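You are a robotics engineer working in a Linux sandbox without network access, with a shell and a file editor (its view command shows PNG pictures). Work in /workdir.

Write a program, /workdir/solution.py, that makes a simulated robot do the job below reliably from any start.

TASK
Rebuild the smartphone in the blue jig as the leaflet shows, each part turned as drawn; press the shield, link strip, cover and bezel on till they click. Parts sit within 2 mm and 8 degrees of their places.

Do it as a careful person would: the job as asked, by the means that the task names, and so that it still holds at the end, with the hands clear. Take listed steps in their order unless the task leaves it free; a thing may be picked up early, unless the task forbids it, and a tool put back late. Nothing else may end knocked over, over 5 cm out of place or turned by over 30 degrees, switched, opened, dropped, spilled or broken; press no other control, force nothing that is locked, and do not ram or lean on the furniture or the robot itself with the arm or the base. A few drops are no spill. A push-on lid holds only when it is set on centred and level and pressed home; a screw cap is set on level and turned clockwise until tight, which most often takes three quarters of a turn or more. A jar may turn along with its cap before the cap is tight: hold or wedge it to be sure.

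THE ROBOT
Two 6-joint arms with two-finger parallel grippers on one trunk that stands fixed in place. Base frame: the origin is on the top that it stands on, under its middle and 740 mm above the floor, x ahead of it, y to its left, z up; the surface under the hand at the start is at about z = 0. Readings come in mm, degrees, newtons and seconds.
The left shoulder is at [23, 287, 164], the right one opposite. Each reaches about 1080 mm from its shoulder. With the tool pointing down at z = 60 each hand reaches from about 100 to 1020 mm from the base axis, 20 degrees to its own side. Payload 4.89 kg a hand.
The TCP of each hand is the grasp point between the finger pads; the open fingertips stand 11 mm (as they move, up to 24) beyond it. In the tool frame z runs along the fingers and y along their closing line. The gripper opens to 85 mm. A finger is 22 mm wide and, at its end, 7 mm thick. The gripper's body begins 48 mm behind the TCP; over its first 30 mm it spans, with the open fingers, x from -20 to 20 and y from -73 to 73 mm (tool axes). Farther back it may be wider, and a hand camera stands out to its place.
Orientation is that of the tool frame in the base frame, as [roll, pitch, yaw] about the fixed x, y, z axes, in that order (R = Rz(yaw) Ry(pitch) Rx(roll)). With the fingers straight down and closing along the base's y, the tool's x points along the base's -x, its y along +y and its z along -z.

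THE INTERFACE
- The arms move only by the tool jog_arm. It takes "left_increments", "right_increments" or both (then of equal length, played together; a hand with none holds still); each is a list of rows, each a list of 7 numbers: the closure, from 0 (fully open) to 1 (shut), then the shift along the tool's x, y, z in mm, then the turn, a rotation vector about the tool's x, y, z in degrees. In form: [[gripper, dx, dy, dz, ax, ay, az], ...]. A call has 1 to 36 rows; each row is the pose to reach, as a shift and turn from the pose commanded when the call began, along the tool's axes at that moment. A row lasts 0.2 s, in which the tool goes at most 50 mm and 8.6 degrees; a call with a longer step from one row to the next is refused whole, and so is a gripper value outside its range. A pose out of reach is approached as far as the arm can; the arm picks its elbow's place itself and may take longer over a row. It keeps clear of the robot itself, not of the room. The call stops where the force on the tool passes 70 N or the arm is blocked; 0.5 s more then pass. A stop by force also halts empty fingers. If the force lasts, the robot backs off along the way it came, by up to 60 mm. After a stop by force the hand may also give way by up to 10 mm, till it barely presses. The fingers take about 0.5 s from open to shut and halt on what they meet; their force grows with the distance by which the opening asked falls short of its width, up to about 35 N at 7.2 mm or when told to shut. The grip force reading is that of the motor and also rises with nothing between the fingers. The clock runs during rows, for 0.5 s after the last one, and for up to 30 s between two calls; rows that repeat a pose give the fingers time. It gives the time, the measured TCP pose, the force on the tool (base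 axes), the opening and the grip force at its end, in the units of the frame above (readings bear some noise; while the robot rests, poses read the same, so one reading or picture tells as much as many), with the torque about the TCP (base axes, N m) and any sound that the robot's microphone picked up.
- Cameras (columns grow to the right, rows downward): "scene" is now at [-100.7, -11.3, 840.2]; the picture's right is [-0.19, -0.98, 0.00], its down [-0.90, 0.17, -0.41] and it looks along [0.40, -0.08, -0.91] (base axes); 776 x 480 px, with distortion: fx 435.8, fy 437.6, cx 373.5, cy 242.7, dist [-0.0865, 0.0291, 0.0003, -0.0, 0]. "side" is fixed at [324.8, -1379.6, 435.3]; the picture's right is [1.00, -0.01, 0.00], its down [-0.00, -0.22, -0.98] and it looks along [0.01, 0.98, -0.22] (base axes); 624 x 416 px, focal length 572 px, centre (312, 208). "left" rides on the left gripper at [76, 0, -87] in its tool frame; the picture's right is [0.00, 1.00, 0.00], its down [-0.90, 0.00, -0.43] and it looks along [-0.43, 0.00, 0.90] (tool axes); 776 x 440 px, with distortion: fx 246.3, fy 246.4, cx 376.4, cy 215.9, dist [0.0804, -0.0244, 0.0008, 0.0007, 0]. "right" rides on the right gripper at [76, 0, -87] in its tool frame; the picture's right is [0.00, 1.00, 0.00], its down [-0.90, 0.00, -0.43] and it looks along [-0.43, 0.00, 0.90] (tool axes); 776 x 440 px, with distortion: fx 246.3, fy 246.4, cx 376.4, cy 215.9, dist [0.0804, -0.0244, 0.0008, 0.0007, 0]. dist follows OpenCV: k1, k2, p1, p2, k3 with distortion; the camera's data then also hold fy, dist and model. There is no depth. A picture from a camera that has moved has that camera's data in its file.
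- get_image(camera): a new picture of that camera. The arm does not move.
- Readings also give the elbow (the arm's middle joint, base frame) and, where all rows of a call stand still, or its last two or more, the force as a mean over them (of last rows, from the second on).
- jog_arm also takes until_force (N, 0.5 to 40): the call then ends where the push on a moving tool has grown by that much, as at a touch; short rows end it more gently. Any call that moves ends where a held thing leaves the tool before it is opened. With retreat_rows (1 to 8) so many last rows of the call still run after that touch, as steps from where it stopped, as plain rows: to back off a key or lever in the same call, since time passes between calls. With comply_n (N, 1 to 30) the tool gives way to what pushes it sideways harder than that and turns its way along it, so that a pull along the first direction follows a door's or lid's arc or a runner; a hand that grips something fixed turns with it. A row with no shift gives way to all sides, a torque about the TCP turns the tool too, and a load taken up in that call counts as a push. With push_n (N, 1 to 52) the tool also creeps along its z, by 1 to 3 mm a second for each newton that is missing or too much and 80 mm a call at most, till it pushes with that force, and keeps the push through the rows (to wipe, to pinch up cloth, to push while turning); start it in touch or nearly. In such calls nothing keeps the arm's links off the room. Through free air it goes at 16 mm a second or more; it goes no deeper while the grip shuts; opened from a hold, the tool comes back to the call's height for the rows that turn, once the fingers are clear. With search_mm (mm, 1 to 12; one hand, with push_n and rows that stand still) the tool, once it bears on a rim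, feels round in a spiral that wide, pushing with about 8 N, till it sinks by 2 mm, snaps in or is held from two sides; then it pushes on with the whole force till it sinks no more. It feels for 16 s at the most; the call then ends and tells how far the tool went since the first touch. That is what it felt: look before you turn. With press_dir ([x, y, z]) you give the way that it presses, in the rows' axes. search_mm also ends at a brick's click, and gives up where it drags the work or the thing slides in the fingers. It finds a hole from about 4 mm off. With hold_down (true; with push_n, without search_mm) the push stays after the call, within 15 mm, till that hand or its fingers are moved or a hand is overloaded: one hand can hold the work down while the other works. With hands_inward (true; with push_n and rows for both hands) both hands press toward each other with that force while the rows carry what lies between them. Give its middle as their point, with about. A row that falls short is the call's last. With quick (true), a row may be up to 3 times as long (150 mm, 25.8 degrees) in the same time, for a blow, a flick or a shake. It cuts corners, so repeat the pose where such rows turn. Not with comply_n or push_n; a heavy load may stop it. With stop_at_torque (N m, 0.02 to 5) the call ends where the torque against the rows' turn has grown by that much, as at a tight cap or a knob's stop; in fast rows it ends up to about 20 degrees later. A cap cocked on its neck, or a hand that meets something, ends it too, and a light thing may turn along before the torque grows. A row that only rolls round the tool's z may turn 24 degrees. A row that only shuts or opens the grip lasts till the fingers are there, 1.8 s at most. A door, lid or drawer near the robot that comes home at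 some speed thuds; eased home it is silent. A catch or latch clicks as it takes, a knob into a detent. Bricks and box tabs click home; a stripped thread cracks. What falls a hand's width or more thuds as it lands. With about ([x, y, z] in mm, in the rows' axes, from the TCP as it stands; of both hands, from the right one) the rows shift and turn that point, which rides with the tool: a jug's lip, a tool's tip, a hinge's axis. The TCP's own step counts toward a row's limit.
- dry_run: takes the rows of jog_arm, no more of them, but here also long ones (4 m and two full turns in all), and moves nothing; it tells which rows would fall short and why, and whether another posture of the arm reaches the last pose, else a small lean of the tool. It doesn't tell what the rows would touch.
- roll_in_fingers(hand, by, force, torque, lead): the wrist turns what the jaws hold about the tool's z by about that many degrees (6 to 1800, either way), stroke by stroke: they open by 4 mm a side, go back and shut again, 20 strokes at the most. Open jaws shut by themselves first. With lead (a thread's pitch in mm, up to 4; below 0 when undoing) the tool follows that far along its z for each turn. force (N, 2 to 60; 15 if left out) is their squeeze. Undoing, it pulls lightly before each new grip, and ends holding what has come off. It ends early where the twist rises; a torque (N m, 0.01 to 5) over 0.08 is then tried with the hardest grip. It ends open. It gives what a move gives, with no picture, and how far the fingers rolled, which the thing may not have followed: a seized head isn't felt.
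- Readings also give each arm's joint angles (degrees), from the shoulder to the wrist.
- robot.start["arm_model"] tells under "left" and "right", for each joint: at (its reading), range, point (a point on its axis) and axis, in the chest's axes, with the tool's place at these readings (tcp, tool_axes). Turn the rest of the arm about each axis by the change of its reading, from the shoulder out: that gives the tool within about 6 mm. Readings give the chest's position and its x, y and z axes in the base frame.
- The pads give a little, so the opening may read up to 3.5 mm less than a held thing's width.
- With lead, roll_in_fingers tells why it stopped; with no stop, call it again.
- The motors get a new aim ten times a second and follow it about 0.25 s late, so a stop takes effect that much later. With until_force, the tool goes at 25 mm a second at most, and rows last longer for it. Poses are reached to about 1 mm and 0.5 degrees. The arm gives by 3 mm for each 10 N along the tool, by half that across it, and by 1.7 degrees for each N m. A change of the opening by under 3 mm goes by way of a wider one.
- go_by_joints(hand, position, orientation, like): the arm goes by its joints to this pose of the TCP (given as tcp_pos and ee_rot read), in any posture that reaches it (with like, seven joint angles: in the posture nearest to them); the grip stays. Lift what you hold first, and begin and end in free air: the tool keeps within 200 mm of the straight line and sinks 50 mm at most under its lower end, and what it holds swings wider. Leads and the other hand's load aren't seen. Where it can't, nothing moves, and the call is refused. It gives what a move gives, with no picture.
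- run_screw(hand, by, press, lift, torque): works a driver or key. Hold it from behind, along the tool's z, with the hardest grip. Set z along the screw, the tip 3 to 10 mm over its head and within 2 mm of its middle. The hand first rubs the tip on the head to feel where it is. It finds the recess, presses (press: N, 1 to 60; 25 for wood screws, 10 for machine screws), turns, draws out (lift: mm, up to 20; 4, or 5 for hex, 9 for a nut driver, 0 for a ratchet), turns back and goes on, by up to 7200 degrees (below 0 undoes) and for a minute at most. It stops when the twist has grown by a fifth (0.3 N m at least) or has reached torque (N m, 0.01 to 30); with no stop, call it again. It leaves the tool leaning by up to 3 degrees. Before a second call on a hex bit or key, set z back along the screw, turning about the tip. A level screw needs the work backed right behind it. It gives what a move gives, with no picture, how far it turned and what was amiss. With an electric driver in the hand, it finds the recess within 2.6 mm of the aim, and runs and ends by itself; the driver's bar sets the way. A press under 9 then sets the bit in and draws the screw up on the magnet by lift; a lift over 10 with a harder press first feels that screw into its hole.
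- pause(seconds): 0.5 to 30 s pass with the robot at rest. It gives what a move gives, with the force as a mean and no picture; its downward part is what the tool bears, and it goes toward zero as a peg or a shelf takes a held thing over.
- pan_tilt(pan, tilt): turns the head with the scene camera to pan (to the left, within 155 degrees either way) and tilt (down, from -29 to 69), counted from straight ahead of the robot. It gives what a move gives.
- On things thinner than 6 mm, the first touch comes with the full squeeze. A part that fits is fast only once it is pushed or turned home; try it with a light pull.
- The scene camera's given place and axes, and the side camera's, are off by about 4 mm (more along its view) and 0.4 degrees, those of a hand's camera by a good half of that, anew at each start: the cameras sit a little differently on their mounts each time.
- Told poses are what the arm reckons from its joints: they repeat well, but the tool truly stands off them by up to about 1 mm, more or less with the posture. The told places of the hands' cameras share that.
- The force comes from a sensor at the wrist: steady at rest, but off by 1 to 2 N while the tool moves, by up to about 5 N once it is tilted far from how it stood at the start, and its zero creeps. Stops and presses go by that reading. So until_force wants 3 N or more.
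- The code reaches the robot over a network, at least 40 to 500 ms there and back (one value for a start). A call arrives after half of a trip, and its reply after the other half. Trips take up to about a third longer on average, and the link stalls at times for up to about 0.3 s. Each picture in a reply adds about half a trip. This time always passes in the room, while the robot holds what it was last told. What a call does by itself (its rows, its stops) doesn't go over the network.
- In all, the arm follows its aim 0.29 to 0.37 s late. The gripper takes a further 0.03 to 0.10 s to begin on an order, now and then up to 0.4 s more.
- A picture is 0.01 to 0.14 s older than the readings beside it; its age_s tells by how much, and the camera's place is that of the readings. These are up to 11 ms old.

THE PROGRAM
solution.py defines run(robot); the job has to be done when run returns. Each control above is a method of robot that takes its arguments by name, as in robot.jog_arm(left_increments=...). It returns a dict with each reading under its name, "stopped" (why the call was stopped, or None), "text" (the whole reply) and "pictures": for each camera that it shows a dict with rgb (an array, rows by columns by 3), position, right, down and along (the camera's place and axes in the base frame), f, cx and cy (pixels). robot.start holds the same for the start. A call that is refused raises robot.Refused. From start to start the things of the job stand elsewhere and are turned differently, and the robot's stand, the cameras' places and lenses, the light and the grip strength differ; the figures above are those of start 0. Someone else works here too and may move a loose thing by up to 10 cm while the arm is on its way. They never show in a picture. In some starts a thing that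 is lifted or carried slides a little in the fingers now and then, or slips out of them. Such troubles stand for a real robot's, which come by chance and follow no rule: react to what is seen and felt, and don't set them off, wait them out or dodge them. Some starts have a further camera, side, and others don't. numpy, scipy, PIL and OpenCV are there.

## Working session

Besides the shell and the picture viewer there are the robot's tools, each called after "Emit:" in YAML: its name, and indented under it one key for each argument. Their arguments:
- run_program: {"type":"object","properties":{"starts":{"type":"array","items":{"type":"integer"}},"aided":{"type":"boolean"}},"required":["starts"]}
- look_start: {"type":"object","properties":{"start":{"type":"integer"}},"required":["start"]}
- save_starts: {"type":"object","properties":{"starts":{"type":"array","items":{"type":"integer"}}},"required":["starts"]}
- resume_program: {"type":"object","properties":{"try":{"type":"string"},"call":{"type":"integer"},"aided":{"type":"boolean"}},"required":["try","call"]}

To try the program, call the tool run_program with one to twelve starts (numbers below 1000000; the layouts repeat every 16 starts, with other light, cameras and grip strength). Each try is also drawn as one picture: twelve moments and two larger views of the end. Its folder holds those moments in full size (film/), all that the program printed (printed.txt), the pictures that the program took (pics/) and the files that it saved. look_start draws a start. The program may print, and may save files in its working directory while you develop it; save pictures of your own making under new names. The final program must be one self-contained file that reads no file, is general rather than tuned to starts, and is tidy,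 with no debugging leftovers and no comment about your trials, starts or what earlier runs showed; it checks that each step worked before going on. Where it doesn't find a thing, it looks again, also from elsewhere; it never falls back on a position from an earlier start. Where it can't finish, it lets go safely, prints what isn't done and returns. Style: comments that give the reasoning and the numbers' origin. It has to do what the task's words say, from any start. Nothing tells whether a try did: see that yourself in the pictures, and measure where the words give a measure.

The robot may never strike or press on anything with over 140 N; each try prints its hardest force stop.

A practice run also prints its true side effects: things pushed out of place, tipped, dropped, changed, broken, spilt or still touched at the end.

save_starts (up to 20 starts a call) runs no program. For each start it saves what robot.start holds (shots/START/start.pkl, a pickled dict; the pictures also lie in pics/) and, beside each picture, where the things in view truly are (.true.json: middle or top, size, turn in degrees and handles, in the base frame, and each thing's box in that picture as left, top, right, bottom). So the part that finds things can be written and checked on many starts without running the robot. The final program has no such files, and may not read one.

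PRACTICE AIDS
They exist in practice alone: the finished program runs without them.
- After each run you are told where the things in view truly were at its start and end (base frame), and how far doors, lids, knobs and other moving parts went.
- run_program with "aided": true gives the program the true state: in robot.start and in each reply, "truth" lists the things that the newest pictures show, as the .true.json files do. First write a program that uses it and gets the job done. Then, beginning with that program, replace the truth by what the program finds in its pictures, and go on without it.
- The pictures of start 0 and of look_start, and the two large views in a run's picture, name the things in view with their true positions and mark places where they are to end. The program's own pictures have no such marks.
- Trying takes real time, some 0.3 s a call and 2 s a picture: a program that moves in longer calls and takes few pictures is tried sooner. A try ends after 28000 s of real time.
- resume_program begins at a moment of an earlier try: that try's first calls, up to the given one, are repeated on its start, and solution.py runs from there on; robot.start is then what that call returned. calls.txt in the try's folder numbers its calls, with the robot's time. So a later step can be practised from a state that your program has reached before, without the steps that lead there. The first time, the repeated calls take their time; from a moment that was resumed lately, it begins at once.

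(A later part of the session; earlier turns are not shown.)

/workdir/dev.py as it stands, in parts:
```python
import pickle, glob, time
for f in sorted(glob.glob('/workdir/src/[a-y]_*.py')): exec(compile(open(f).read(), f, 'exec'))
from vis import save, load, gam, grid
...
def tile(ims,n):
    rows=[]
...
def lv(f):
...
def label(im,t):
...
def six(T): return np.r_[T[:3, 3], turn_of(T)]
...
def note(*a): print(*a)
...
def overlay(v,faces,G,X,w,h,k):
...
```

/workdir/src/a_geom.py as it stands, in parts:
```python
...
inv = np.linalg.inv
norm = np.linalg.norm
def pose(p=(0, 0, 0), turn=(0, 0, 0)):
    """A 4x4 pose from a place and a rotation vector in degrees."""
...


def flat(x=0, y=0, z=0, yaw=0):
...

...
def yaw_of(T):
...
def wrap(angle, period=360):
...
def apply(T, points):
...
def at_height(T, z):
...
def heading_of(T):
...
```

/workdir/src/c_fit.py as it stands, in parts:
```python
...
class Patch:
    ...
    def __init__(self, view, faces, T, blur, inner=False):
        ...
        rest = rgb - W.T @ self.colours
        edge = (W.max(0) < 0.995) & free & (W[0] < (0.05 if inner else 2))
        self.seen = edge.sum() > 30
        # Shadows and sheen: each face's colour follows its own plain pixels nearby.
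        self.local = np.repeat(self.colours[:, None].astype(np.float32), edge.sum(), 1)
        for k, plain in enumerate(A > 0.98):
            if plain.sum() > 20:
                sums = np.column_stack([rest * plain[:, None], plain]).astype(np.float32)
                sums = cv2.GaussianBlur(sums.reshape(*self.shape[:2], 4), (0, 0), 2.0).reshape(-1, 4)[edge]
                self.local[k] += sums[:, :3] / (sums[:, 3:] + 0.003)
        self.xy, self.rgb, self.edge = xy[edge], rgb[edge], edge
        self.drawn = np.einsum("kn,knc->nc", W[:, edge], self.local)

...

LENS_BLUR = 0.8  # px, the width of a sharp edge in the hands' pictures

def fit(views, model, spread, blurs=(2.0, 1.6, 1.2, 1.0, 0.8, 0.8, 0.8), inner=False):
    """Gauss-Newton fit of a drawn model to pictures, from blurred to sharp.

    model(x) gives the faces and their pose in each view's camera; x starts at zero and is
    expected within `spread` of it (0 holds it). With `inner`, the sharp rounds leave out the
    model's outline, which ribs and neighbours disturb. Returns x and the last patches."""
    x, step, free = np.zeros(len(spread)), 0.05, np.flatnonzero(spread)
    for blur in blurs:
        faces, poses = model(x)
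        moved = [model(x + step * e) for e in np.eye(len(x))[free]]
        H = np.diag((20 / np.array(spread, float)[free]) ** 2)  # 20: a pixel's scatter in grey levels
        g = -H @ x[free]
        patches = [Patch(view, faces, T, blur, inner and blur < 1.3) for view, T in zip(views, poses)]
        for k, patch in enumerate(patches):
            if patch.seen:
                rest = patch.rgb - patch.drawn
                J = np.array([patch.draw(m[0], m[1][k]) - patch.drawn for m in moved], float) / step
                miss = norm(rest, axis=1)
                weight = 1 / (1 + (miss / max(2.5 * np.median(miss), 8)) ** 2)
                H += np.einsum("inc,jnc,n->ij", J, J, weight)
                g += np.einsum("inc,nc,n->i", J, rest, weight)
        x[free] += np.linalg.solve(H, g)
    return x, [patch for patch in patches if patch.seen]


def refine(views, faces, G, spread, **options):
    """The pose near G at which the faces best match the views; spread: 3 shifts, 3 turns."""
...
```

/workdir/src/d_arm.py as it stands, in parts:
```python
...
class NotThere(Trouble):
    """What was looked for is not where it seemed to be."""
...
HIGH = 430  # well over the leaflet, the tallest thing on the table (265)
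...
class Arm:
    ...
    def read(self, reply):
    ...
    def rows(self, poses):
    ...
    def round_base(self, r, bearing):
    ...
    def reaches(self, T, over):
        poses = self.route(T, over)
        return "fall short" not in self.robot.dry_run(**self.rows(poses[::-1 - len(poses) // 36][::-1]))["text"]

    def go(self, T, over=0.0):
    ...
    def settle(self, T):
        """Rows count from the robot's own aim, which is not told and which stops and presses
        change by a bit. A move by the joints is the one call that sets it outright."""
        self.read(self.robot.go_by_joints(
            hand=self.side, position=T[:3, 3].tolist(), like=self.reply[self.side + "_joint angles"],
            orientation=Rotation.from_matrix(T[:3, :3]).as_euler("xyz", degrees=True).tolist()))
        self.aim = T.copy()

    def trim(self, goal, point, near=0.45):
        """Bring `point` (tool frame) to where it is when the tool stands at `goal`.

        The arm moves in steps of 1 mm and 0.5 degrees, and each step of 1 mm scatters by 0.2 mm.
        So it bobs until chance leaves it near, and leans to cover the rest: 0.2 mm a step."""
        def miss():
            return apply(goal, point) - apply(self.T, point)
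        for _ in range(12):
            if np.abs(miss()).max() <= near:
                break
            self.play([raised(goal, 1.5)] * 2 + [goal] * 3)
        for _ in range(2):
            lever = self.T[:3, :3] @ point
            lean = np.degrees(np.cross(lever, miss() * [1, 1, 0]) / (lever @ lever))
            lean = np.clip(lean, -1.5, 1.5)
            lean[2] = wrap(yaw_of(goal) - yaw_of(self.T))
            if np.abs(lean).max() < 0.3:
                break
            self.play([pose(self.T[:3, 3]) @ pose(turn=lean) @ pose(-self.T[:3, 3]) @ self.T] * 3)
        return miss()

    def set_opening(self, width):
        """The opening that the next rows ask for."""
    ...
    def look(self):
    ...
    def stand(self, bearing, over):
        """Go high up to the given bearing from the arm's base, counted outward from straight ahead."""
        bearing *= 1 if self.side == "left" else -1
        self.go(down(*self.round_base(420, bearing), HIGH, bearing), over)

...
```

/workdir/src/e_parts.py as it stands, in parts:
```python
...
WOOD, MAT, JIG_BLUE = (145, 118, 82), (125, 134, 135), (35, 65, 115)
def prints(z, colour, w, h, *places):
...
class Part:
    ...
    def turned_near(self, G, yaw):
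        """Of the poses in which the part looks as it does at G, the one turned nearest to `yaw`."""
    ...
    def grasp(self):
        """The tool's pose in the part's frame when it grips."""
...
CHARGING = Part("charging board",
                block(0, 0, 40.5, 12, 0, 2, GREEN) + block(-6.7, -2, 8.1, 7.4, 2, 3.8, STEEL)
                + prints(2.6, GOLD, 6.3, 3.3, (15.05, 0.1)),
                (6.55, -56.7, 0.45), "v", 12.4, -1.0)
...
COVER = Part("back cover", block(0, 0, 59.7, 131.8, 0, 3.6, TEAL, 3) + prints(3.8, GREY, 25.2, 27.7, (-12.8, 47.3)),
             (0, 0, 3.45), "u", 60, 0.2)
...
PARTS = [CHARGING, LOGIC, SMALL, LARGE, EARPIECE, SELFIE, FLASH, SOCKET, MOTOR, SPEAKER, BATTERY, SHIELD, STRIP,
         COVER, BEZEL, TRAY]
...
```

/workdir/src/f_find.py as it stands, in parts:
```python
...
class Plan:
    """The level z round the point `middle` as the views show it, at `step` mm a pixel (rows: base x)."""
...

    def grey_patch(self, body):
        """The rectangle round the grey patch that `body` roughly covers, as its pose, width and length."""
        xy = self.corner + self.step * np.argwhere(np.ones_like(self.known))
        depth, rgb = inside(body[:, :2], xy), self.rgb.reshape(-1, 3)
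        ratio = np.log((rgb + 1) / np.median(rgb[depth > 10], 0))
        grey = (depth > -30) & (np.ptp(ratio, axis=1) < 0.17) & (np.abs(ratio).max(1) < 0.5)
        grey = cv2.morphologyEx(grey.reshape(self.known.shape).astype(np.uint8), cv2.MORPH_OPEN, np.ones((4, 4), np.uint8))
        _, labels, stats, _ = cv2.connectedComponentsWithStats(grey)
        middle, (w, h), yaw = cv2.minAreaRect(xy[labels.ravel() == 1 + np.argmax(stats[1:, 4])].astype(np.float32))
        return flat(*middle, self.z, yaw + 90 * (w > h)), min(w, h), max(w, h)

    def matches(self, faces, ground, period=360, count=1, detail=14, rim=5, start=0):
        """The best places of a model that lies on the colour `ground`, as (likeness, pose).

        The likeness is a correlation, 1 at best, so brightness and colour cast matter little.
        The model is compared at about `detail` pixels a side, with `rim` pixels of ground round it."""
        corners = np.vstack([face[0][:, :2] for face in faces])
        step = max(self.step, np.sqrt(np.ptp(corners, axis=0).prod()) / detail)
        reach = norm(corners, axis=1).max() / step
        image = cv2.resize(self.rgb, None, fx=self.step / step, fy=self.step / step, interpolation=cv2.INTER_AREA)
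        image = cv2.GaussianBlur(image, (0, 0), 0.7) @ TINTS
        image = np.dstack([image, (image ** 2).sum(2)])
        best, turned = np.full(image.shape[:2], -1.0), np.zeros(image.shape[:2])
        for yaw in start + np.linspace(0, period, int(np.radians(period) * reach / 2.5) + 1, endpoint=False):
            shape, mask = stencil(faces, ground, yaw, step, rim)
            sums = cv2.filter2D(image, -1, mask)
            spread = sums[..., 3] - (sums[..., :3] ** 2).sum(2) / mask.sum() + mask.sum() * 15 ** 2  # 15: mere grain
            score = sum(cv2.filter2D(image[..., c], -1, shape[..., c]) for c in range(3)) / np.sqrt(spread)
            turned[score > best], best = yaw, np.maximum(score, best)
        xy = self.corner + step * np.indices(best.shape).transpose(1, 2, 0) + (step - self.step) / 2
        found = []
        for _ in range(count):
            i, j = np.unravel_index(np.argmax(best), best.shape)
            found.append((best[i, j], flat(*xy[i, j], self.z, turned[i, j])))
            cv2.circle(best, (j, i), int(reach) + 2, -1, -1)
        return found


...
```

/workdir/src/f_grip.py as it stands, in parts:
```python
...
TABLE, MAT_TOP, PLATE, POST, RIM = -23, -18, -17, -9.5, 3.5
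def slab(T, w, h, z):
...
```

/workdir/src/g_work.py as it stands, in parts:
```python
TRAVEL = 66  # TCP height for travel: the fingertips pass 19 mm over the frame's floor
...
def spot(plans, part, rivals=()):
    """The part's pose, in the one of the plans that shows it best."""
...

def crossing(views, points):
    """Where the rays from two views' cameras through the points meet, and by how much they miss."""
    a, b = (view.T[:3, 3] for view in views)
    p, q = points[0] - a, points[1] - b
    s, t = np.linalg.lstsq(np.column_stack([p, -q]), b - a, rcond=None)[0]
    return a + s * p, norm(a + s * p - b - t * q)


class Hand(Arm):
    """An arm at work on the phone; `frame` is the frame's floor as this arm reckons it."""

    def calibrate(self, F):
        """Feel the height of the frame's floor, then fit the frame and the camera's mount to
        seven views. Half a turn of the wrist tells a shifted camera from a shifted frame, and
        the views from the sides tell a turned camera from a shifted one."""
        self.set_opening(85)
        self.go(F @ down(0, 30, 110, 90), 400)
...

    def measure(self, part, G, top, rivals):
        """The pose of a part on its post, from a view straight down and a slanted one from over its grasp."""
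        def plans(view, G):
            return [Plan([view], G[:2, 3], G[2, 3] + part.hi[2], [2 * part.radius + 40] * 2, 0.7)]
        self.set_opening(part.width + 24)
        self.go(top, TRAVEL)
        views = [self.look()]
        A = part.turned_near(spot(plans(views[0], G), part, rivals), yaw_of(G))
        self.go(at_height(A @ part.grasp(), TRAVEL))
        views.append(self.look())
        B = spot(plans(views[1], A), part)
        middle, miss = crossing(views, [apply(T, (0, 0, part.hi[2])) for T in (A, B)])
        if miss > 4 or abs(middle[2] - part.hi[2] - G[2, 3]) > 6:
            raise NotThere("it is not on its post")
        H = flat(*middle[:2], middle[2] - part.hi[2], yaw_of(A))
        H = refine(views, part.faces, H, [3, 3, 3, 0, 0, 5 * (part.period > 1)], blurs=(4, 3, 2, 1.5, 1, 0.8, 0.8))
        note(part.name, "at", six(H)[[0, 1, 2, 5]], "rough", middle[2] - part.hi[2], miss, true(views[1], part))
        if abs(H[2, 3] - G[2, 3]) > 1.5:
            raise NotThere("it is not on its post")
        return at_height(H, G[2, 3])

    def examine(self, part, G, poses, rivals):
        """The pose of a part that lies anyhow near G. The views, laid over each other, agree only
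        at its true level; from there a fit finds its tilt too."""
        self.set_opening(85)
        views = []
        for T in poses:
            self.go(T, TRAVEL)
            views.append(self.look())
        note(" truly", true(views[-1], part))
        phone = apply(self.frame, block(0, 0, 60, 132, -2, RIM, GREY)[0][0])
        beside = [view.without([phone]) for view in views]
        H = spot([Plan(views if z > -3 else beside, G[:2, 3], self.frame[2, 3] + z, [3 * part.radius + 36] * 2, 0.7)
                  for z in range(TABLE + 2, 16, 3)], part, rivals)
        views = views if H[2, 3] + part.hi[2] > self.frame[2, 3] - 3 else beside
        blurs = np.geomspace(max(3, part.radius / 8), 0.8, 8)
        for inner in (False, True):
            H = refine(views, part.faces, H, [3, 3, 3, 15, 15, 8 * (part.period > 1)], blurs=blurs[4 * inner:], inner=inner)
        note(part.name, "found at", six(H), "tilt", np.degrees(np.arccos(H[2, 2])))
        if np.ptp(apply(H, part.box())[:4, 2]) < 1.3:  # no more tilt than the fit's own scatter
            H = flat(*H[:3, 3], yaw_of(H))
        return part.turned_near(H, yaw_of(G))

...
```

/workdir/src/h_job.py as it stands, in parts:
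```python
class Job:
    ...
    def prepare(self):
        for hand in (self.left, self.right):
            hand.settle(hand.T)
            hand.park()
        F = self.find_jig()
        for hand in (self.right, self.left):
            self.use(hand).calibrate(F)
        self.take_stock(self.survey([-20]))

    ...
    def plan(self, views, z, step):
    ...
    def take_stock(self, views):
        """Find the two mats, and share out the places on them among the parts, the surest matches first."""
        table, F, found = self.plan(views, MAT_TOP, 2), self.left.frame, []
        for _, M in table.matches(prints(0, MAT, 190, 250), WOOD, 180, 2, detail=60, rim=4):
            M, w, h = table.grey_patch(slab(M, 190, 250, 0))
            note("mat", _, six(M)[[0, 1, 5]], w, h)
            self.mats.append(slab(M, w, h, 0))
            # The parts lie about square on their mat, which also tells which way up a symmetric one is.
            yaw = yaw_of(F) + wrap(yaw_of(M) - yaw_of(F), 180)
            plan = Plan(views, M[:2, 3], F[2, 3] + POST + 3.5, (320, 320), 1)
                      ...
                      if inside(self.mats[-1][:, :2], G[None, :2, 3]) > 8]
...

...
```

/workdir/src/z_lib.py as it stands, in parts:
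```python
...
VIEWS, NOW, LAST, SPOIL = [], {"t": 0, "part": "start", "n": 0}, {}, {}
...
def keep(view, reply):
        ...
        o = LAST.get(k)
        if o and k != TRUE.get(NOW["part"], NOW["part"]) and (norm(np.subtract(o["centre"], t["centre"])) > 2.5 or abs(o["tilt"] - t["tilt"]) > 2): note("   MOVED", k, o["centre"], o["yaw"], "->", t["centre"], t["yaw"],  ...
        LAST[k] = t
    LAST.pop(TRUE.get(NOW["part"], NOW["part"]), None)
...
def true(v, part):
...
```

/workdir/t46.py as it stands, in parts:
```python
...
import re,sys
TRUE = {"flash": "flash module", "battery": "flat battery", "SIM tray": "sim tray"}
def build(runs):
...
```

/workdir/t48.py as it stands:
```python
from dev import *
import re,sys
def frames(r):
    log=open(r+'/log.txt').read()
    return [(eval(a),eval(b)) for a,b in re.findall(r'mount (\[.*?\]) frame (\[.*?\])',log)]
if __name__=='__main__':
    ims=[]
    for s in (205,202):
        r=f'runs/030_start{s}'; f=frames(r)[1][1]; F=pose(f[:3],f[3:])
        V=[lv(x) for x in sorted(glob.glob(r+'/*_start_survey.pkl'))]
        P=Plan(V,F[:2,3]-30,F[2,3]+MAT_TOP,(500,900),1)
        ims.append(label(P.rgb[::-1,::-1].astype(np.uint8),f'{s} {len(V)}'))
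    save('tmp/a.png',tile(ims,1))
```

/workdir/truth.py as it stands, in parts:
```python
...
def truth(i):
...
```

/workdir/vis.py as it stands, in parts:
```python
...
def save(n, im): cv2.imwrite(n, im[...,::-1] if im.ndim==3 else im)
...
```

View /workdir/tmp/a.png

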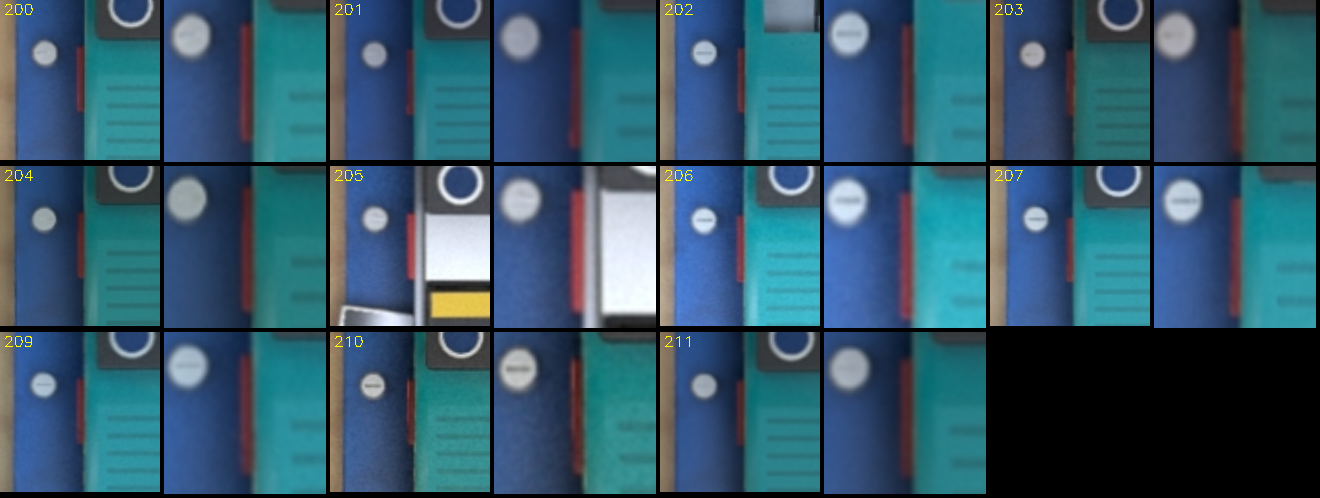

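```bash
cd /workdir && python3 - <<'EOF'
import re,glob,collections,numpy as np
np.set_printoptions(suppress=True,precision=1,linewidth=200)
D=collections.defaultdict(list); S=collections.defaultdict(list); L=collections.defaultdict(list)
for f in sorted(glob.glob('runs/030*/log.txt')):
    part=None
    for l in open(f):
        if '=====' in l: part=l.split('=====')[1].split('cpu')[0].strip()
        m=re.search(r'^\d+ ([a-zA-Z ]+) at \[(.*?)\] rough (\S+) (\S+) \(\[(.*?)\], (\S+),',l)
        if m:
            a=np.array(m[2].split(),float); t=np.array(m[5].split(','),float)
            D[m[1]].append([a[0]-t[0],a[1]-t[1],a[2]-13.3,float(m[3])-13.3,float(m[4]),(a[3]-float(m[6])+45)%90-45])
        m=re.search(r'in hand \[(.*?)\] \[(.*?)\]',l)
        if m: S[part].append([float(m[1].split()[1]),float(m[2].split()[1])])
for p,v in D.items():
    v=np.array(v); s=np.array(S[p]); print(f'{p[:12]:12s} n={len(v):2d} |xy|max',np.abs(v[:,:2]).max(0),'z',v[:,2].min().round(1),v[:,2].max().round(1),'rough',v[:,3].min().round(1),v[:,3].max().round(1),'miss',v[:,4].max(),'yaw',np.abs(v[:,5]).max().round(1),'seen z',s[:,0].min(),s[:,0].max(),'slid',s[:,1].min(),s[:,1].max())
EOF
grep -B3 -h "not on its post" runs/030*/log.txt | grep -v -E "^--|guess" | sed -E 's/ +/ /g' | cut -c1-120 | head -30; grep -h -B1 SLID runs/030*/log.txt | grep "in hand" | sed -E 's/ +/ /g' | cut -c1-140
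```

```text
logic board  n= 9 |xy|max [1.3 0.7] z 0.2 1.3 rough -3.6 1.2 miss 1.39 yaw 0.5 seen z -1.3 0.08 slid -0.04 0.04
small camera n= 9 |xy|max [1.2 0.6] z -1.7 0.2 rough -5.3 -3.2 miss 0.96 yaw 5.8 seen z -1.56 -0.23 slid -0.1 0.3
large camera n=10 |xy|max [1.  0.8] z -0.4 0.7 rough -1.6 0.5 miss 0.51 yaw 0.6 seen z -0.77 -0.27 slid -0.45 1.53
earpiece     n=11 |xy|max [0.9 0.6] z -0.3 0.5 rough -0.9 0.6 miss 0.55 yaw 0.7 seen z -1.33 0.09 slid -0.16 0.04
selfie camer n=11 |xy|max [0.8 0.6] z 0.0 1.1 rough -0.8 1.3 miss 0.52 yaw 0.9 seen z -2.63 -0.83 slid -0.21 0.15
flash        n=11 |xy|max [0.8 0.8] z -0.2 1.0 rough -0.8 1.5 miss 0.49 yaw 0.6 seen z -2.76 2.19 slid -3.63 0.73
headphone so n=10 |xy|max [0.9 0.8] z -0.3 1.9 rough -0.8 1.5 miss 0.52 yaw 0.7 seen z -1.73 -0.42 slid -0.08 0.08
vibration mo n=11 |xy|max [121.7 363.8] z -2.8 -0.2 rough -0.9 1.4 miss 0.47 yaw 11.0 seen z -1.37 0.27 slid -0.05 0.41
loudspeaker  n=10 |xy|max [0.8 1.3] z -0.1 0.8 rough -1.6 1.2 miss 0.65 yaw 0.5 seen z -0.98 -0.17 slid -0.22 0.18
battery      n=10 |xy|max [0.7 0.9] z -0.4 0.8 rough -2.6 1.8 miss 1.59 yaw 0.5 seen z -0.35 0.15 slid 0.01 0.06
steel shield n=11 |xy|max [1.  0.7] z -1.2 0.3 rough -0.6 2.5 miss 0.86 yaw 0.4 seen z -1.59 -0.05 slid -0.04 0.3
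link strip   n=10 |xy|max [0.8 0.4] z -0.2 1.0 rough -4.1 2.8 miss 0.99 yaw 0.6 seen z -1.52 0.19 slid -0.08 0.2
camera bezel n=10 |xy|max [1.  0.6] z -0.6 0.4 rough -2.8 1.4 miss 1.15 yaw 0.4 seen z -1.64 0.04 slid -0.01 0.06
SIM tray     n= 9 |xy|max [0.6 0.7] z -0.3 1.0 rough -1.9 0.2 miss 0.78 yaw 1.1 seen z -1.55 0.04 slid -0.17 1.07
charging boa n= 9 |xy|max [1.  0.7] z 0.3 1.6 rough -2.5 0.4 miss 1.45 yaw 2.6 seen z -2.15 -0.28 slid -0.5 1.04
back cover   n= 3 |xy|max [0.6 0.8] z -0.3 1.4 rough -5.2 3.7 miss 2.69 yaw 0.3 seen z -3.11 2.01 slid -0.49 11.69
688 spot 0.89 [ 172.5 -188.44 17.85 0. ]
690 spot 0.86 [ 172.16 -188.07 17.85 0. ]
690 vibration motor at [ 172.65 -188.28 12.12 -67. ] rough 13.36 0.47 ([173.0, -188.0, 15.0], -69.0, 'tilt', 0)
690 NOT THERE it is not on its post
903 spot 0.78 [ 229.57 -245.02 17.5 -70.24]
906 spot 0.76 [ 223.37 -246.79 17.5 -70.24]
906 NOT THERE it is not on its post
576 spot 0.79 [ 201.86 -278.44 17.3 -105.37]
578 spot 0.84 [ 200.08 -275.78 17.3 -105.37]
578 NOT THERE it is not on its post
657 MOVED parts rest [252.0, 144.0, 7.0] -86.0 -> [329.0, -246.0, 8.0] -93.0 0
657 spot 0.75 [ 384.07 -298.78 16.7 -96.59]
662 spot 0.81 [ 377.86 -300.55 16.7 -96.59]
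662 NOT THERE it is not on its post
576 spot 0.82 [ 281.35 -277.14 17.3 -87.8 ]
578 spot 0.77 [ 284.02 -274.48 17.3 -87.8 ]
578 NOT THERE it is not on its post
965 spot 0.76 [169.29 159.9 17.45 0. ]
968 spot 0.76 [168.95 159.57 17.45 0. ]
968 vibration motor at [169.27 159.8 10.47 -82. ] rough 12.66 0.29 ([291.0, -204.0, 15.0], -93.0, 'tilt', 0)
968 NOT THERE it is not on its post
220 spot 0.81 [ 370.07 145.67 17.8 -100. ]
222 spot 0.57 [371.42 150.53 17.8 -70. ]
222 NOT THERE it is not on its post
864 spot 0.69 [ 283.46 -263.99 17.8 -79.02]
866 spot 0.68 [ 281.69 -265.76 17.8 -87.8 ]
866 NOT THERE it is not on its post
587 spot 0.81 [ 303.26 -316.21 17.3 -114.15]
589 spot 0.8 [ 301.49 -313.55 17.3 -114.15]
589 NOT THERE it is not on its post
928 in hand [ 0.35 -3.11] [-3.54 11.69] 60.1 ([277.0, -30.0, 36.0], -90.0, 'tilt', 2) [277.15 -29.64 33.03 -90.1 ]
1014 in hand [ 0.26 -0.78] [-0.09 1.07] 16.5 ([299.0, 16.0, 26.0], -90.0, 'tilt', 4) [298.65 15.89 26.25 -90.3 ]
598 in hand [ 0.07 -1.88] [-1.14 4.52] 59.9 ([277.0, -30.0, 35.0], -90.0, 'tilt', 1) [276.42 -30.14 32.85 -89.8 ]
693 in hand [-0.2 -0.07] [-1.03 2.73] 60.1 ([328.0, -29.0, 37.0], -90.0, 'tilt', 2) [326.95 -28.8 33.14 -89.8 ]
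279 in hand [-0.07 -0.43] [0. 1.53] 14.8 ([332.0, -11.0, 33.0], -90.0, 'tilt', 0) [332.76 -10.46 31.7 -90.1 ]
606 in hand [-0.15 -1.66] [-2.22 6.57] 60.1 ([277.0, -30.0, 36.0], -90.0, 'tilt', 2) [277.65 -30.17 33.23 -89.9 ]
374 in hand [-0.01 -0.49] [-0. 1.04] 12.3 ([270.0, -86.0, 35.0], -90.0, 'tilt', 1) [269.86 -86.24 33.5 -90.1 ]
898 in hand [-1.15 2.01] [1.99 6.75] 60.1 ([276.0, -31.0, 36.0], -90.0, 'tilt', 5) [276.57 -30.7 33.83 -89.9 ]
280 in hand [-0.07 -0.77] [-0.04 1.06] 15.3 ([332.0, -11.0, 34.0], -90.0, 'tilt', 0) [332.37 -10.36 31. -90. ]
618 in hand [ 0.12 -2.57] [-2.45 8.7 ] 60.0 ([277.0, -30.0, 36.0], -90.0, 'tilt', 1) [276.61 -30.01 33.71 -90.2 ]
639 in hand [ 0.39 -1.13] [-0.67 2.54] 60.0 ([327.0, -80.0, 35.0], -90.0, 'tilt', 0) [326.86 -80. 33.4 -90.2 ]
```

```bash
cd /workdir && cp -r src old/src4 && cat > ed.py <<'EOF'
def sub(f,a,b):
    f='/workdir/src/'+f+'.py'; s=open(f).read(); assert s.count(a)==1,(f,a,s.count(a)); open(f,'w').write(s.replace(a,b))
def between(f,a,b,new):
    f='/workdir/src/'+f+'.py'; s=open(f).read(); assert s.count(a)==1,(f,a,s.count(a)); i=s.index(a); j=s.index(b,i) if b else len(s); open(f,'w').write(s[:i]+new+s[j:])
EOF
python3 - <<'EOF'
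from ed import *
sub('d_arm','self.round_base(420, bearing)','self.round_base(380, bearing)')
between('d_arm','        self.read(self.robot.go_by_joints(','    def trim','''        try:
            self.read(self.robot.go_by_joints(
                hand=self.side, position=T[:3, 3].tolist(), like=self.reply[self.side + "_joint angles"],
                orientation=Rotation.from_matrix(T[:3, :3]).as_euler("xyz", degrees=True).tolist()))
            self.aim = T.copy()
        except self.robot.Refused as refusal:
            note("   REFUSED", refusal)
            self.aim = self.T.copy()

''')
sub('d_arm','''        return "fall short" not in self.robot.dry_run(**self.rows(poses[::-1 - len(poses) // 36][::-1]))["text"]
''','''        text = self.robot.dry_run(**self.rows(poses[::-1 - len(poses) // 36][::-1]))["text"]
        if "fall short" in text: note("   short", T[:3, 3].round(), round(heading_of(T)), len(poses), text[:220])
        return "fall short" not in text
''')
sub('h_job','''            hand.settle(hand.T)
''','''            hand.settle(hand.T)
            hand.stand(0, HIGH)  # drawn in first: at full stretch the swing would meet the side wall
''')
between('f_find','    def grey_patch','    def matches','''    def mats(self, limit):
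        """The two biggest grey patches short of x = limit, each as its rectangle's pose, width and length.

        The wood, which is most of the plan, tells what colour the mats have in this light."""
        xy = self.corner + self.step * np.indices(self.known.shape).transpose(1, 2, 0)
        colour = np.median(self.rgb, (0, 1)) * MAT / WOOD
        for hue in (0.4, 0.17):  # roughly, then against the mats' own colour
            ratio = np.log((self.rgb + 1) / colour)
            grey = (xy[..., 0] < limit) & (np.ptp(ratio, axis=2) < hue) & (np.abs(ratio).max(2) < 0.5)
            grey = cv2.morphologyEx(grey.astype(np.uint8), cv2.MORPH_OPEN, np.ones((4, 4), np.uint8))
            if grey.any():
                colour = np.median(self.rgb[grey > 0], 0)
        _, labels, stats, _ = cv2.connectedComponentsWithStats(grey)
        for k in 1 + np.argsort(-stats[1:, 4])[:2]:
            middle, (w, h), yaw = cv2.minAreaRect(xy[labels == k].astype(np.float32))
            yield flat(*middle, self.z, yaw + 90 * (w > h)), min(w, h), max(w, h)

''')
sub('h_job','''        table, F, found = self.plan(views, MAT_TOP, 2), self.left.frame, []
        for _, M in table.matches(prints(0, MAT, 190, 250), WOOD, 180, 2, detail=60, rim=4):
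            M, w, h = table.grey_patch(slab(M, 190, 250, 0))
            note("mat", _, six(M)[[0, 1, 5]], w, h)
''','''        F, found = self.left.frame, []
        for M, w, h in self.plan(views, MAT_TOP, 2).mats(F[0, 3] + 140):
            note("mat", six(M)[[0, 1, 5]], w, h)
''')
sub('z_lib','abs(o["tilt"] - t["tilt"]) > 2): note','abs(o.get("tilt", 0) - t.get("tilt", 0)) > 2) and "rest" not in k: note')
sub('z_lib','t["yaw"], t["tilt"])\n        LAST','t["yaw"], t.get("tilt"))\n        LAST')
EOF
cat > t50.py <<'EOF'
from t48 import *
from multiprocessing import Pool
import dev
def one(r):
    try: f=frames(r)[1][1]
    except Exception: return r,None
    F=pose(f[:3],f[3:]); V=[lv(x) for x in sorted(glob.glob(r+'/*_start_survey.pkl'))]
    if not V: return r,None
    P=Plan(V,F[:2,3]-30,F[2,3]+MAT_TOP,(500,900),2)
    tr=set(tuple(t['centre'][:2])+(t['yaw'],) for v in V for k,t in v.truth.items() if 'rest' in k)
    return r[5:],[(*six(M)[[0,1]].round().tolist(),round(wrap(yaw_of(M)+90,180)-90),round(w),round(h)) for M,w,h in P.mats(F[0,3]+140)],round(max(apply(M,[(a*w/2,b*h/2,0) for a in(-1,1) for b in(-1,1)])[:,0].max() for M,w,h in P.mats(F[0,3]+140))-F[0,3])
if __name__=='__main__':
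    for r in Pool(2).map(one,sorted(glob.glob('runs/02[1-8]*')+glob.glob('runs/030*'))):
        if r[1]: print(*r)
EOF
python3 t50.py
```

```text
024_start121 [(298.0, 123.0, -91, 170, 239), (162.0, -212.0, -105, 190, 249)] 143
024_start122 [(254.0, 146.0, -86, 170, 248), (331.0, -244.0, -93, 190, 249)] 134
024_start123 [(260.0, 181.0, -97, 170, 248), (231.0, -222.0, -91, 190, 248)] 117
024_start130 [(201.0, 133.0, -90, 166, 248), (191.0, -230.0, -77, 189, 249)] 57
028_start101 [(300.0, 115.0, -88, 170, 239), (269.0, -240.0, -72, 189, 247)] 145
028_start104 [(269.0, 153.0, -67, 169, 249), (161.0, -215.0, -68, 190, 248)] 139
030_start200 [(269.0, 153.0, -67, 170, 249), (160.0, -216.0, -67, 190, 249)] 140
030_start201 [(298.0, 122.0, -91, 170, 239), (163.0, -213.0, -105, 190, 248)] 143
030_start202 [(253.0, 147.0, -86, 170, 249), (331.0, -243.0, -93, 189, 248)] 133
030_start203 [(261.0, 181.0, -97, 169, 249), (232.0, -222.0, -91, 190, 248)] 118
030_start204 [(298.0, 125.0, -83, 170, 249), (270.0, -246.0, -72, 190, 248)] 155
030_start205 [(257.0, 111.0, -82, 170, 248), (267.0, -223.0, -91, 189, 248)] 67
030_start206 [(293.0, 121.0, -96, 170, 249), (279.0, -225.0, -98, 190, 248)] 148
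030_start207 [(286.0, 171.0, -105, 170, 249), (228.0, -219.0, -82, 190, 248)] 152
030_start209 [(283.0, 133.0, -93, 170, 249), (275.0, -245.0, -113, 190, 248)] 149
030_start210 [(202.0, 134.0, -90, 168, 246), (192.0, -230.0, -77, 189, 249)] 56
030_start211 [(249.0, 106.0, -103, 170, 248), (274.0, -283.0, -98, 189, 247)] 82
```

```bash
cd /workdir && sed -i 's/F\[0,3\]+140/F[0,3]+170/g' t50.py && python3 t50.py | awk '{print $1,$5,$6,$10,$11,$12}' | tr '\n' ';' ; python3 - <<'EOF'
from ed import *
sub('h_job','mats(F[0, 3] + 140)','mats(F[0, 3] + 170)')
between('g_work','def crossing','class Hand','')
between('g_work','    def measure','    def examine','''    def measure(self, part, G, top, rivals):
        """The pose of a part on its post, from a view straight down and a slanted one from over its grasp."""
        self.set_opening(part.width + 24)
        self.go(top, TRAVEL)
        views = [self.look()]
        plan = Plan(views, G[:2, 3], G[2, 3] + part.hi[2], [2 * part.radius + 40] * 2, 0.7)
        H = part.turned_near(spot([plan], part, rivals), yaw_of(G))
        self.go(at_height(H @ part.grasp(), TRAVEL))
        views.append(self.look())
        H = refine(views, part.faces, H, [3, 3, 3, 0, 0, 5 * (part.period > 1)], blurs=(4, 3, 2, 1.5, 1, 0.8, 0.8))
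        note(part.name, "at", six(H)[[0, 1, 2, 5]], true(views[1], part))
        if abs(H[2, 3] - G[2, 3]) > 3:
            raise NotThere("it is not on its post")
        return at_height(H, G[2, 3])

''')
EOF
cat > t51.py <<'EOF'
from t48 import *
from multiprocessing import Pool
import dev, collections
dev.note=lambda *a: None
TRUE = {"flash": "flash module", "battery": "flat battery", "SIM tray": "sim tray"}
def one(r):
    out=[]
    fs=sorted(glob.glob(r+'/*_measure.pkl')); i=0
    while i+1<len(fs):
        a,b=[f.split('/')[-1] for f in fs[i:i+2]]
        if int(b[:3])!=int(a[:3])+1: i+=1; continue
        V=[lv(f) for f in fs[i:i+2]]; i+=2
        name=a[4:-12].replace('_',' '); p=[q for q in PARTS if q.name==name][0]; t=V[0].truth.get(TRUE.get(name,name))
        g=V[0].tool@pose((70-p.radius/2,0,0))
        if not t or norm(g[:2,3]-t['centre'][:2])>12: continue
        G=flat(*g[:2,3],13.4,t['yaw'])
        plan = Plan(V[:1], G[:2, 3], G[2, 3] + p.hi[2], [2 * p.radius + 40] * 2, 0.7)
        try: H0=p.turned_near(spot([plan],p,PARTS),t['yaw'])
        except NotThere as e: out.append((name,None,r,str(e))); continue
        H = refine(V, p.faces, H0, [3, 3, 3, 0, 0, 5 * (p.period > 1)], blurs=(4, 3, 2, 1.5, 1, 0.8, 0.8))
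        out.append((name,[*(H[:2,3]-t['centre'][:2]),H[2,3]-13.3,wrap(yaw_of(H)-t['yaw'])],r,''))
    return out
if __name__=='__main__':
    R=sum(Pool(2).map(one,sorted(glob.glob('runs/030*'))),[]); D=collections.defaultdict(list)
    for n,v,r,e in R:
        if v is None: print(n,r,e)
        else: D[n].append(v)
    for n,v in D.items():
        v=np.array(v); print(f'{n[:12]:12s}',len(v),np.abs(v[:,:2]).max(0),v[:,2].min().round(1),v[:,2].max().round(1),np.abs(v[:,3]).max().round(1))
EOF
time python3 t51.py
```

```text
024_start121 170, 249), 190, 249)] 153;024_start122 170, 248), 190, 249)] 134;024_start123 170, 248), 190, 248)] 117;024_start130 166, 248), 189, 249)] 57;028_start101 170, 249), 189, 248)] 155;028_start104 169, 249), 190, 248)] 139;030_start200 170, 249), 190, 249)] 140;030_start201 170, 249), 190, 248)] 153;030_start202 170, 249), 189, 248)] 133;030_start203 169, 249), 189, 248)] 118;030_start204 170, 249), 190, 248)] 155;030_start205 169, 248), 189, 248)] 67;030_start206 170, 249), 190, 248)] 148;030_start207 170, 249), 190, 248)] 152;030_start209 170, 249), 189, 249)] 150;030_start210 168, 246), 189, 249)] 56;030_start211 170, 248), 189, 247)] 82;logic board  11 [1.3  0.48] 0.2 1.3 1.0
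small camera 9 [0.72 0.57] -0.3 0.5 1.2
large camera 10 [1.01 0.77] -0.2 0.7 0.5
earpiece     11 [0.91 0.62] -0.3 0.5 0.7
selfie camer 11 [0.85 0.62] 0.1 1.1 0.9
flash        11 [0.79 0.75] -0.3 1.0 0.6
headphone so 10 [0.94 0.76] -0.3 1.9 0.7
vibration mo 10 [0.7  0.62] -1.2 -0.1 0.0
loudspeaker  10 [0.83 1.26] -0.1 0.8 0.5
battery      10 [0.72 0.88] -0.4 0.8 0.5
steel shield 11 [1.05 0.73] -1.9 0.2 0.4
link strip   10 [0.79 0.45] -0.2 1.1 0.6
back cover   10 [4.87 1.15] -0.4 1.8 0.6
camera bezel 10 [0.97 0.59] -0.6 0.5 0.4
SIM tray     11 [0.63 0.68] -0.3 1.0 1.1
charging boa 9 [1.22 0.73] 0.3 1.6 5.8
real	0m53.254s
user	1m31.828s
sys	0m0.370s
```

```bash
cd /workdir && cat > t52.py <<'EOF'
from t51 import *
ims=[]
for r in sorted(glob.glob('runs/030*')):
  for p in (COVER,CHARGING):
    fs=sorted(glob.glob(r+f"/*_{p.name.replace(' ','_')}_measure.pkl"))[:2]
    if len(fs)<2: continue
    V=[lv(f) for f in fs]; t=V[0].truth.get(p.name); g=V[0].tool@pose((70-p.radius/2,0,0))
    if not t or norm(g[:2,3]-t['centre'][:2])>12: continue
    G=flat(*g[:2,3],13.4,t['yaw'])
    plan = Plan(V[:1], G[:2, 3], G[2, 3] + p.hi[2], [2 * p.radius + 40] * 2, 0.7)
    H0=p.turned_near(spot([plan],p,PARTS),t['yaw'])
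    H = refine(V, p.faces, H0, [3, 3, 3, 0, 0, 5 * (p.period > 1)], blurs=(4, 3, 2, 1.5, 1, 0.8, 0.8))
    T=flat(*t['centre'][:2],13.3,t['yaw']); e0,e=six(inv(T)@H0),six(inv(T)@H)
    print(r[-3:],p.name,e0[[0,1,5]],e[[0,1,2,5]])
    if abs(e[1])>2 or abs(e[5])>2.5:
        ims+=[label(overlay(v,p.faces,H,H[:3,3],*((260,330,1.2) if p is COVER else (100,130,3))),r[-3:]) for v in V]
save('tmp/a.png',tile(ims,4))
EOF
python3 t52.py
```

```text
200 back cover [ 1.74 -1.34 -2.24] [-0.46 -0.1   0.43  0.15]
201 back cover [ 1.56 -1.23 -0.37] [ 0.07 -0.45  0.23  0.23]
201 charging board [-0.27 -0.53  1.14] [ 0.36 -0.75  0.3   0.05]
202 back cover [-0.14  1.49 -3.59] [-0.73  0.77 -0.45 -0.35]
202 charging board [-1.12  0.12  4.84] [-0.76  0.58  0.85  0.33]
203 back cover [ 2.09 -3.69  3.2 ] [ 0.19 -2.68  1.76 -0.07]
203 charging board [-0.01  0.91  2.84] [-0.05  0.56  0.42  0.6 ]
204 back cover [2.53 1.64 1.76] [0.78 1.17 0.24 0.14]
204 charging board [ 0.38  0.6  -1.47] [-0.    0.45  1.65  0.04]
206 back cover [0.62 1.39 1.41] [ 0.01  0.57 -0.22  0.28]
206 charging board [-0.18  1.62 -5.86] [-0.45  1.17  1.27 -5.76]
207 back cover [ 0.33 -5.63  2.98] [ 0.46 -4.98  0.57 -0.56]
207 charging board [ 0.3  -0.04  1.18] [ 0.41 -1.04  1.04  0.32]
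209 back cover [ 0.87 -2.55 -1.15] [-0.28 -0.69  0.09 -0.29]
209 charging board [-0.56 -1.34  2.8 ] [-0.55 -0.53  0.52  0.78]
210 back cover [ 2.32  0.03 -2.02] [ 0.57  0.07  0.19 -0.62]
210 charging board [0.53 0.28 3.53] [0.18 0.17 0.99 0.1 ]
211 back cover [ 0.7  -3.5   1.41] [-0.31 -1.58  0.98 -0.09]
211 charging board [ 0.56 -0.7   1.49] [ 0.01 -0.52  0.45 -0.07]
```

View /workdir/tmp/a.png

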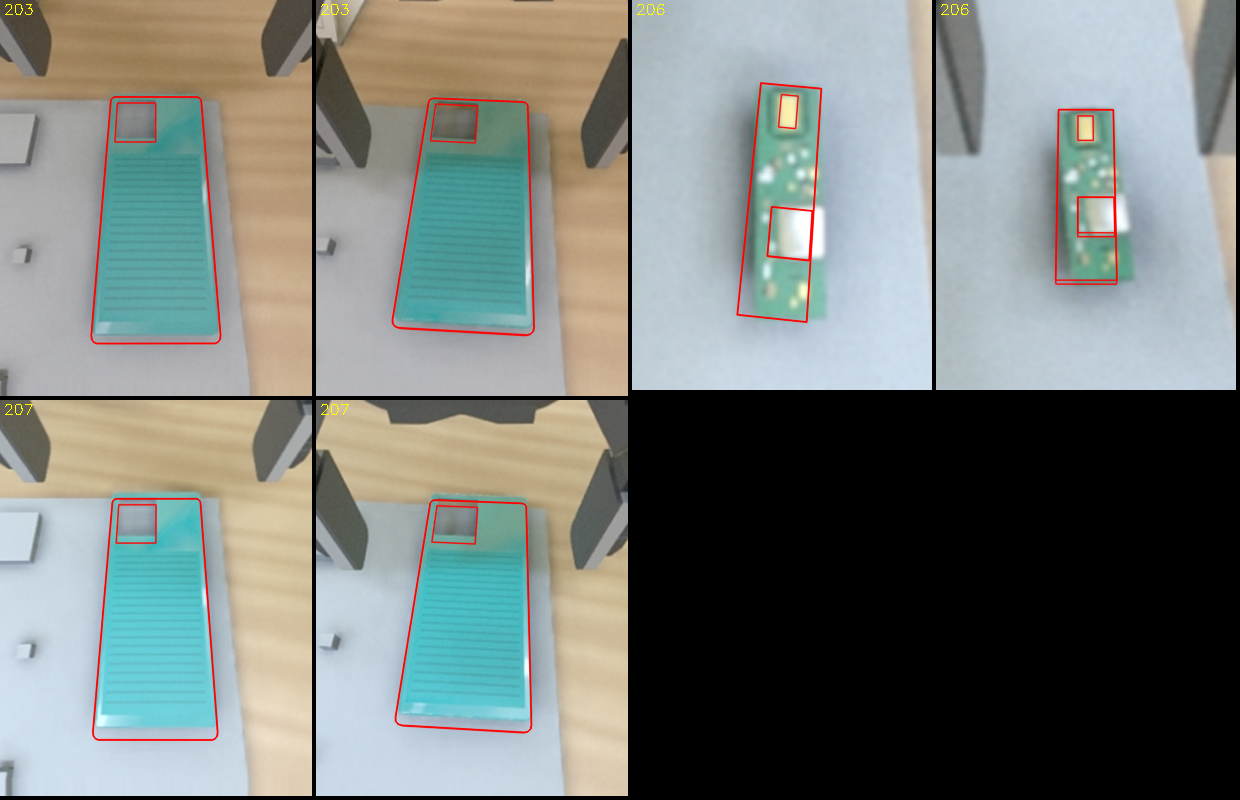

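```bash
cd /workdir && python3 - <<'EOF'
from ed import *
sub('c_fit','(0, 0), 2.0).reshape(-1, 4)[edge]','(0, 0), SIG(blur)).reshape(-1, 4)[edge]')
sub('c_fit','x[free] += np.linalg.solve(H, g)','x[free] += GAIN(blur) * np.linalg.solve(H, g)')
sub('c_fit','LENS_BLUR = 0.8','SIG = lambda b: 2.0\nGAIN = lambda b: 1.0\nLENS_BLUR = 0.8')
EOF
cat > t53.py <<'EOF'
from t51 import *
def pairs():
    out=[]
    for r in sorted(glob.glob('runs/030*')):
        fs=sorted(glob.glob(r+'/*_measure.pkl')); i=0
        while i+1<len(fs):
            a,b=[f.split('/')[-1] for f in fs[i:i+2]]
            if int(b[:3])!=int(a[:3])+1: i+=1; continue
            out.append((a[4:-12].replace('_',' '),fs[i:i+2])); i+=2
    return out
VAR={'now':(lambda b:2.0,lambda b:1,(4,3,2,1.5,1,.8,.8)),
 'wide':(lambda b:2.0 if b<1.3 else 5*b,lambda b:1,(4,3,2,1.5,1,.8,.8)),
 'wide+':(lambda b:2.0 if b<1.3 else 5*b,lambda b:1.5 if b>1.3 else 1,(4,3,2,1.5,1,.8,.8)),
 'gain':(lambda b:2.0,lambda b:1.6 if b>1.3 else 1,(4,3,2,1.5,1,.8,.8)),}
def job(a):
    k,(name,fs)=a; V=[lv(f) for f in fs]; p=[q for q in PARTS if q.name==name][0]; t=V[0].truth.get(TRUE.get(name,name))
    g=V[0].tool@pose((70-p.radius/2,0,0))
    if not t or norm(g[:2,3]-t['centre'][:2])>12: return None
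    rng=np.random.default_rng(k); T=flat(*t['centre'][:2],13.3,t['yaw']); a=rng.uniform(0,6.28)
    d=1.2+p.radius/16; H0=T@flat(d*np.cos(a),d*np.sin(a),0,rng.choice([-1,1])*min(12,150/p.radius)*(p.period>1)); out={}
    for n,(s,g,b) in VAR.items():
        dev.SIG,dev.GAIN=s,g
        H=refine(V,p.faces,H0,[3,3,3,0,0,5*(p.period>1)],blurs=b); e=six(inv(T)@H); out[n]=[norm(e[:2]),abs(e[2]),abs(e[5])]
    return name,out
if __name__=='__main__':
    R=[r for r in Pool(2).map(job,list(enumerate(pairs()))) if r]
    for p in PARTS:
        print(f'{p.name[:10]:10s}',*[f"{n} {np.array([o[n] for m,o in R if m==p.name]).mean(0).round(1)}{np.array([o[n] for m,o in R if m==p.name]).max(0).round(1)}" for n in VAR])
EOF
time python3 t53.py
```

```text
charging b now [0.9 1.1 1. ][2.  2.1 5.3] wide [0.8 1.1 0.7][1.2 2.  2.9] wide+ [0.7 1.  0.4][1.1 1.7 0.9] gain [0.8 1.  0.8][1.6 1.7 4.2]
logic boar now [0.6 0.9 1.6][1.3 1.4 6.6] wide [0.6 1.1 1.4][1.3 1.5 5.2] wide+ [0.5 0.8 0.8][1.3 1.3 3. ] gain [0.6 0.7 0.9][1.3 1.3 4. ]
small came now [0.5 0.4 3. ][0.8 0.9 5.9] wide [0.5 0.3 2.9][0.8 0.6 4.9] wide+ [0.5 0.2 1.8][0.8 0.5 3.4] gain [0.5 0.3 1.6][0.9 0.6 3.7]
large came now [0.5 0.3 0.3][1.1 0.6 0.6] wide [0.5 0.3 0.3][1.1 0.7 0.6] wide+ [0.5 0.2 0.3][1.1 0.6 0.5] gain [0.5 0.2 0.3][1.1 0.5 0.5]
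earpiece   now [1.  1.3 1.4][2.  3.2 2.4] wide [0.9 1.1 1.2][1.8 2.9 2.2] wide+ [0.7 1.  0.7][1.6 3.4 1.3] gain [0.8 1.3 0.7][1.9 3.4 1.3]
selfie cam now [0.6 0.7 2.1][0.9 1.3 4.5] wide [0.6 0.6 2.3][0.9 1.2 4.9] wide+ [0.6 0.6 1.5][1.  1.2 3.5] gain [0.6 0.7 1.2][1.  1.2 2.6]
flash      now [0.5 0.4 0.7][0.9 1.  3.6] wide [0.5 0.5 0.8][0.9 1.  4.3] wide+ [0.5 0.4 0.5][0.9 1.  2. ] gain [0.5 0.3 0.4][0.9 1.  1.1]
headphone  now [0.7 0.6 1.4][1.1 1.8 4.7] wide [0.7 0.6 1.1][1.1 1.9 3.5] wide+ [0.7 0.6 0.6][1.1 1.9 1.9] gain [0.7 0.6 0.6][1.1 1.9 2.1]
vibration  now [0.5 1.1 0. ][0.8 3.2 0. ] wide [0.5 1.1 0. ][0.8 2.6 0. ] wide+ [0.5 1.1 0. ][0.8 2.3 0. ] gain [0.5 1.  0. ][0.8 2.8 0. ]
loudspeake now [0.6 0.4 0.4][1.4 0.9 1.5] wide [0.6 0.4 0.4][1.4 0.9 0.9] wide+ [0.6 0.4 0.3][1.4 0.9 0.6] gain [0.6 0.4 0.4][1.4 0.9 0.7]
battery    now [0.5 0.3 0.3][0.9 0.8 0.5] wide [0.5 0.3 0.3][0.9 0.8 0.5] wide+ [0.5 0.3 0.3][0.9 0.8 0.5] gain [0.5 0.3 0.3][0.9 0.8 0.5]
steel shie now [0.6 0.8 1.2][1.1 3.2 4.4] wide [0.7 2.7 1.6][1.4 8.6 4.2] wide+ [0.7 3.2 0.7][ 1.9 11.5  1.8] gain [0.7 0.8 0.4][1.3 2.8 1.5]
link strip now [0.5 1.4 0.3][0.9 4.1 0.5] wide [0.5 1.3 0.3][0.9 3.9 0.6] wide+ [0.5 1.  0.3][0.8 3.7 0.6] gain [0.5 1.2 0.3][0.8 3.6 0.6]
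back cover now [3.1 0.8 0.9][5.1 1.6 2.3] wide [2.6 1.3 0.7][4.  2.7 1.9] wide+ [1.6 1.  0.4][3.2 2.  0.7] gain [2.2 0.7 0.4][4.6 2.5 1. ]
camera bez now [0.6 0.2 0.3][1.  0.4 0.5] wide [0.6 0.3 0.3][1.  0.5 0.5] wide+ [0.6 0.3 0.2][1.  0.6 0.4] gain [0.6 0.2 0.2][1.  0.6 0.4]
SIM tray   now [0.5 0.4 1.8][0.8 1.1 5.5] wide [0.4 0.3 1.5][0.8 1.1 4.5] wide+ [0.4 0.3 0.9][0.9 1.  3.2] gain [0.4 0.3 1.1][0.9 1.  4.1]
real	0m40.181s
user	1m19.064s
sys	0m0.142s
```

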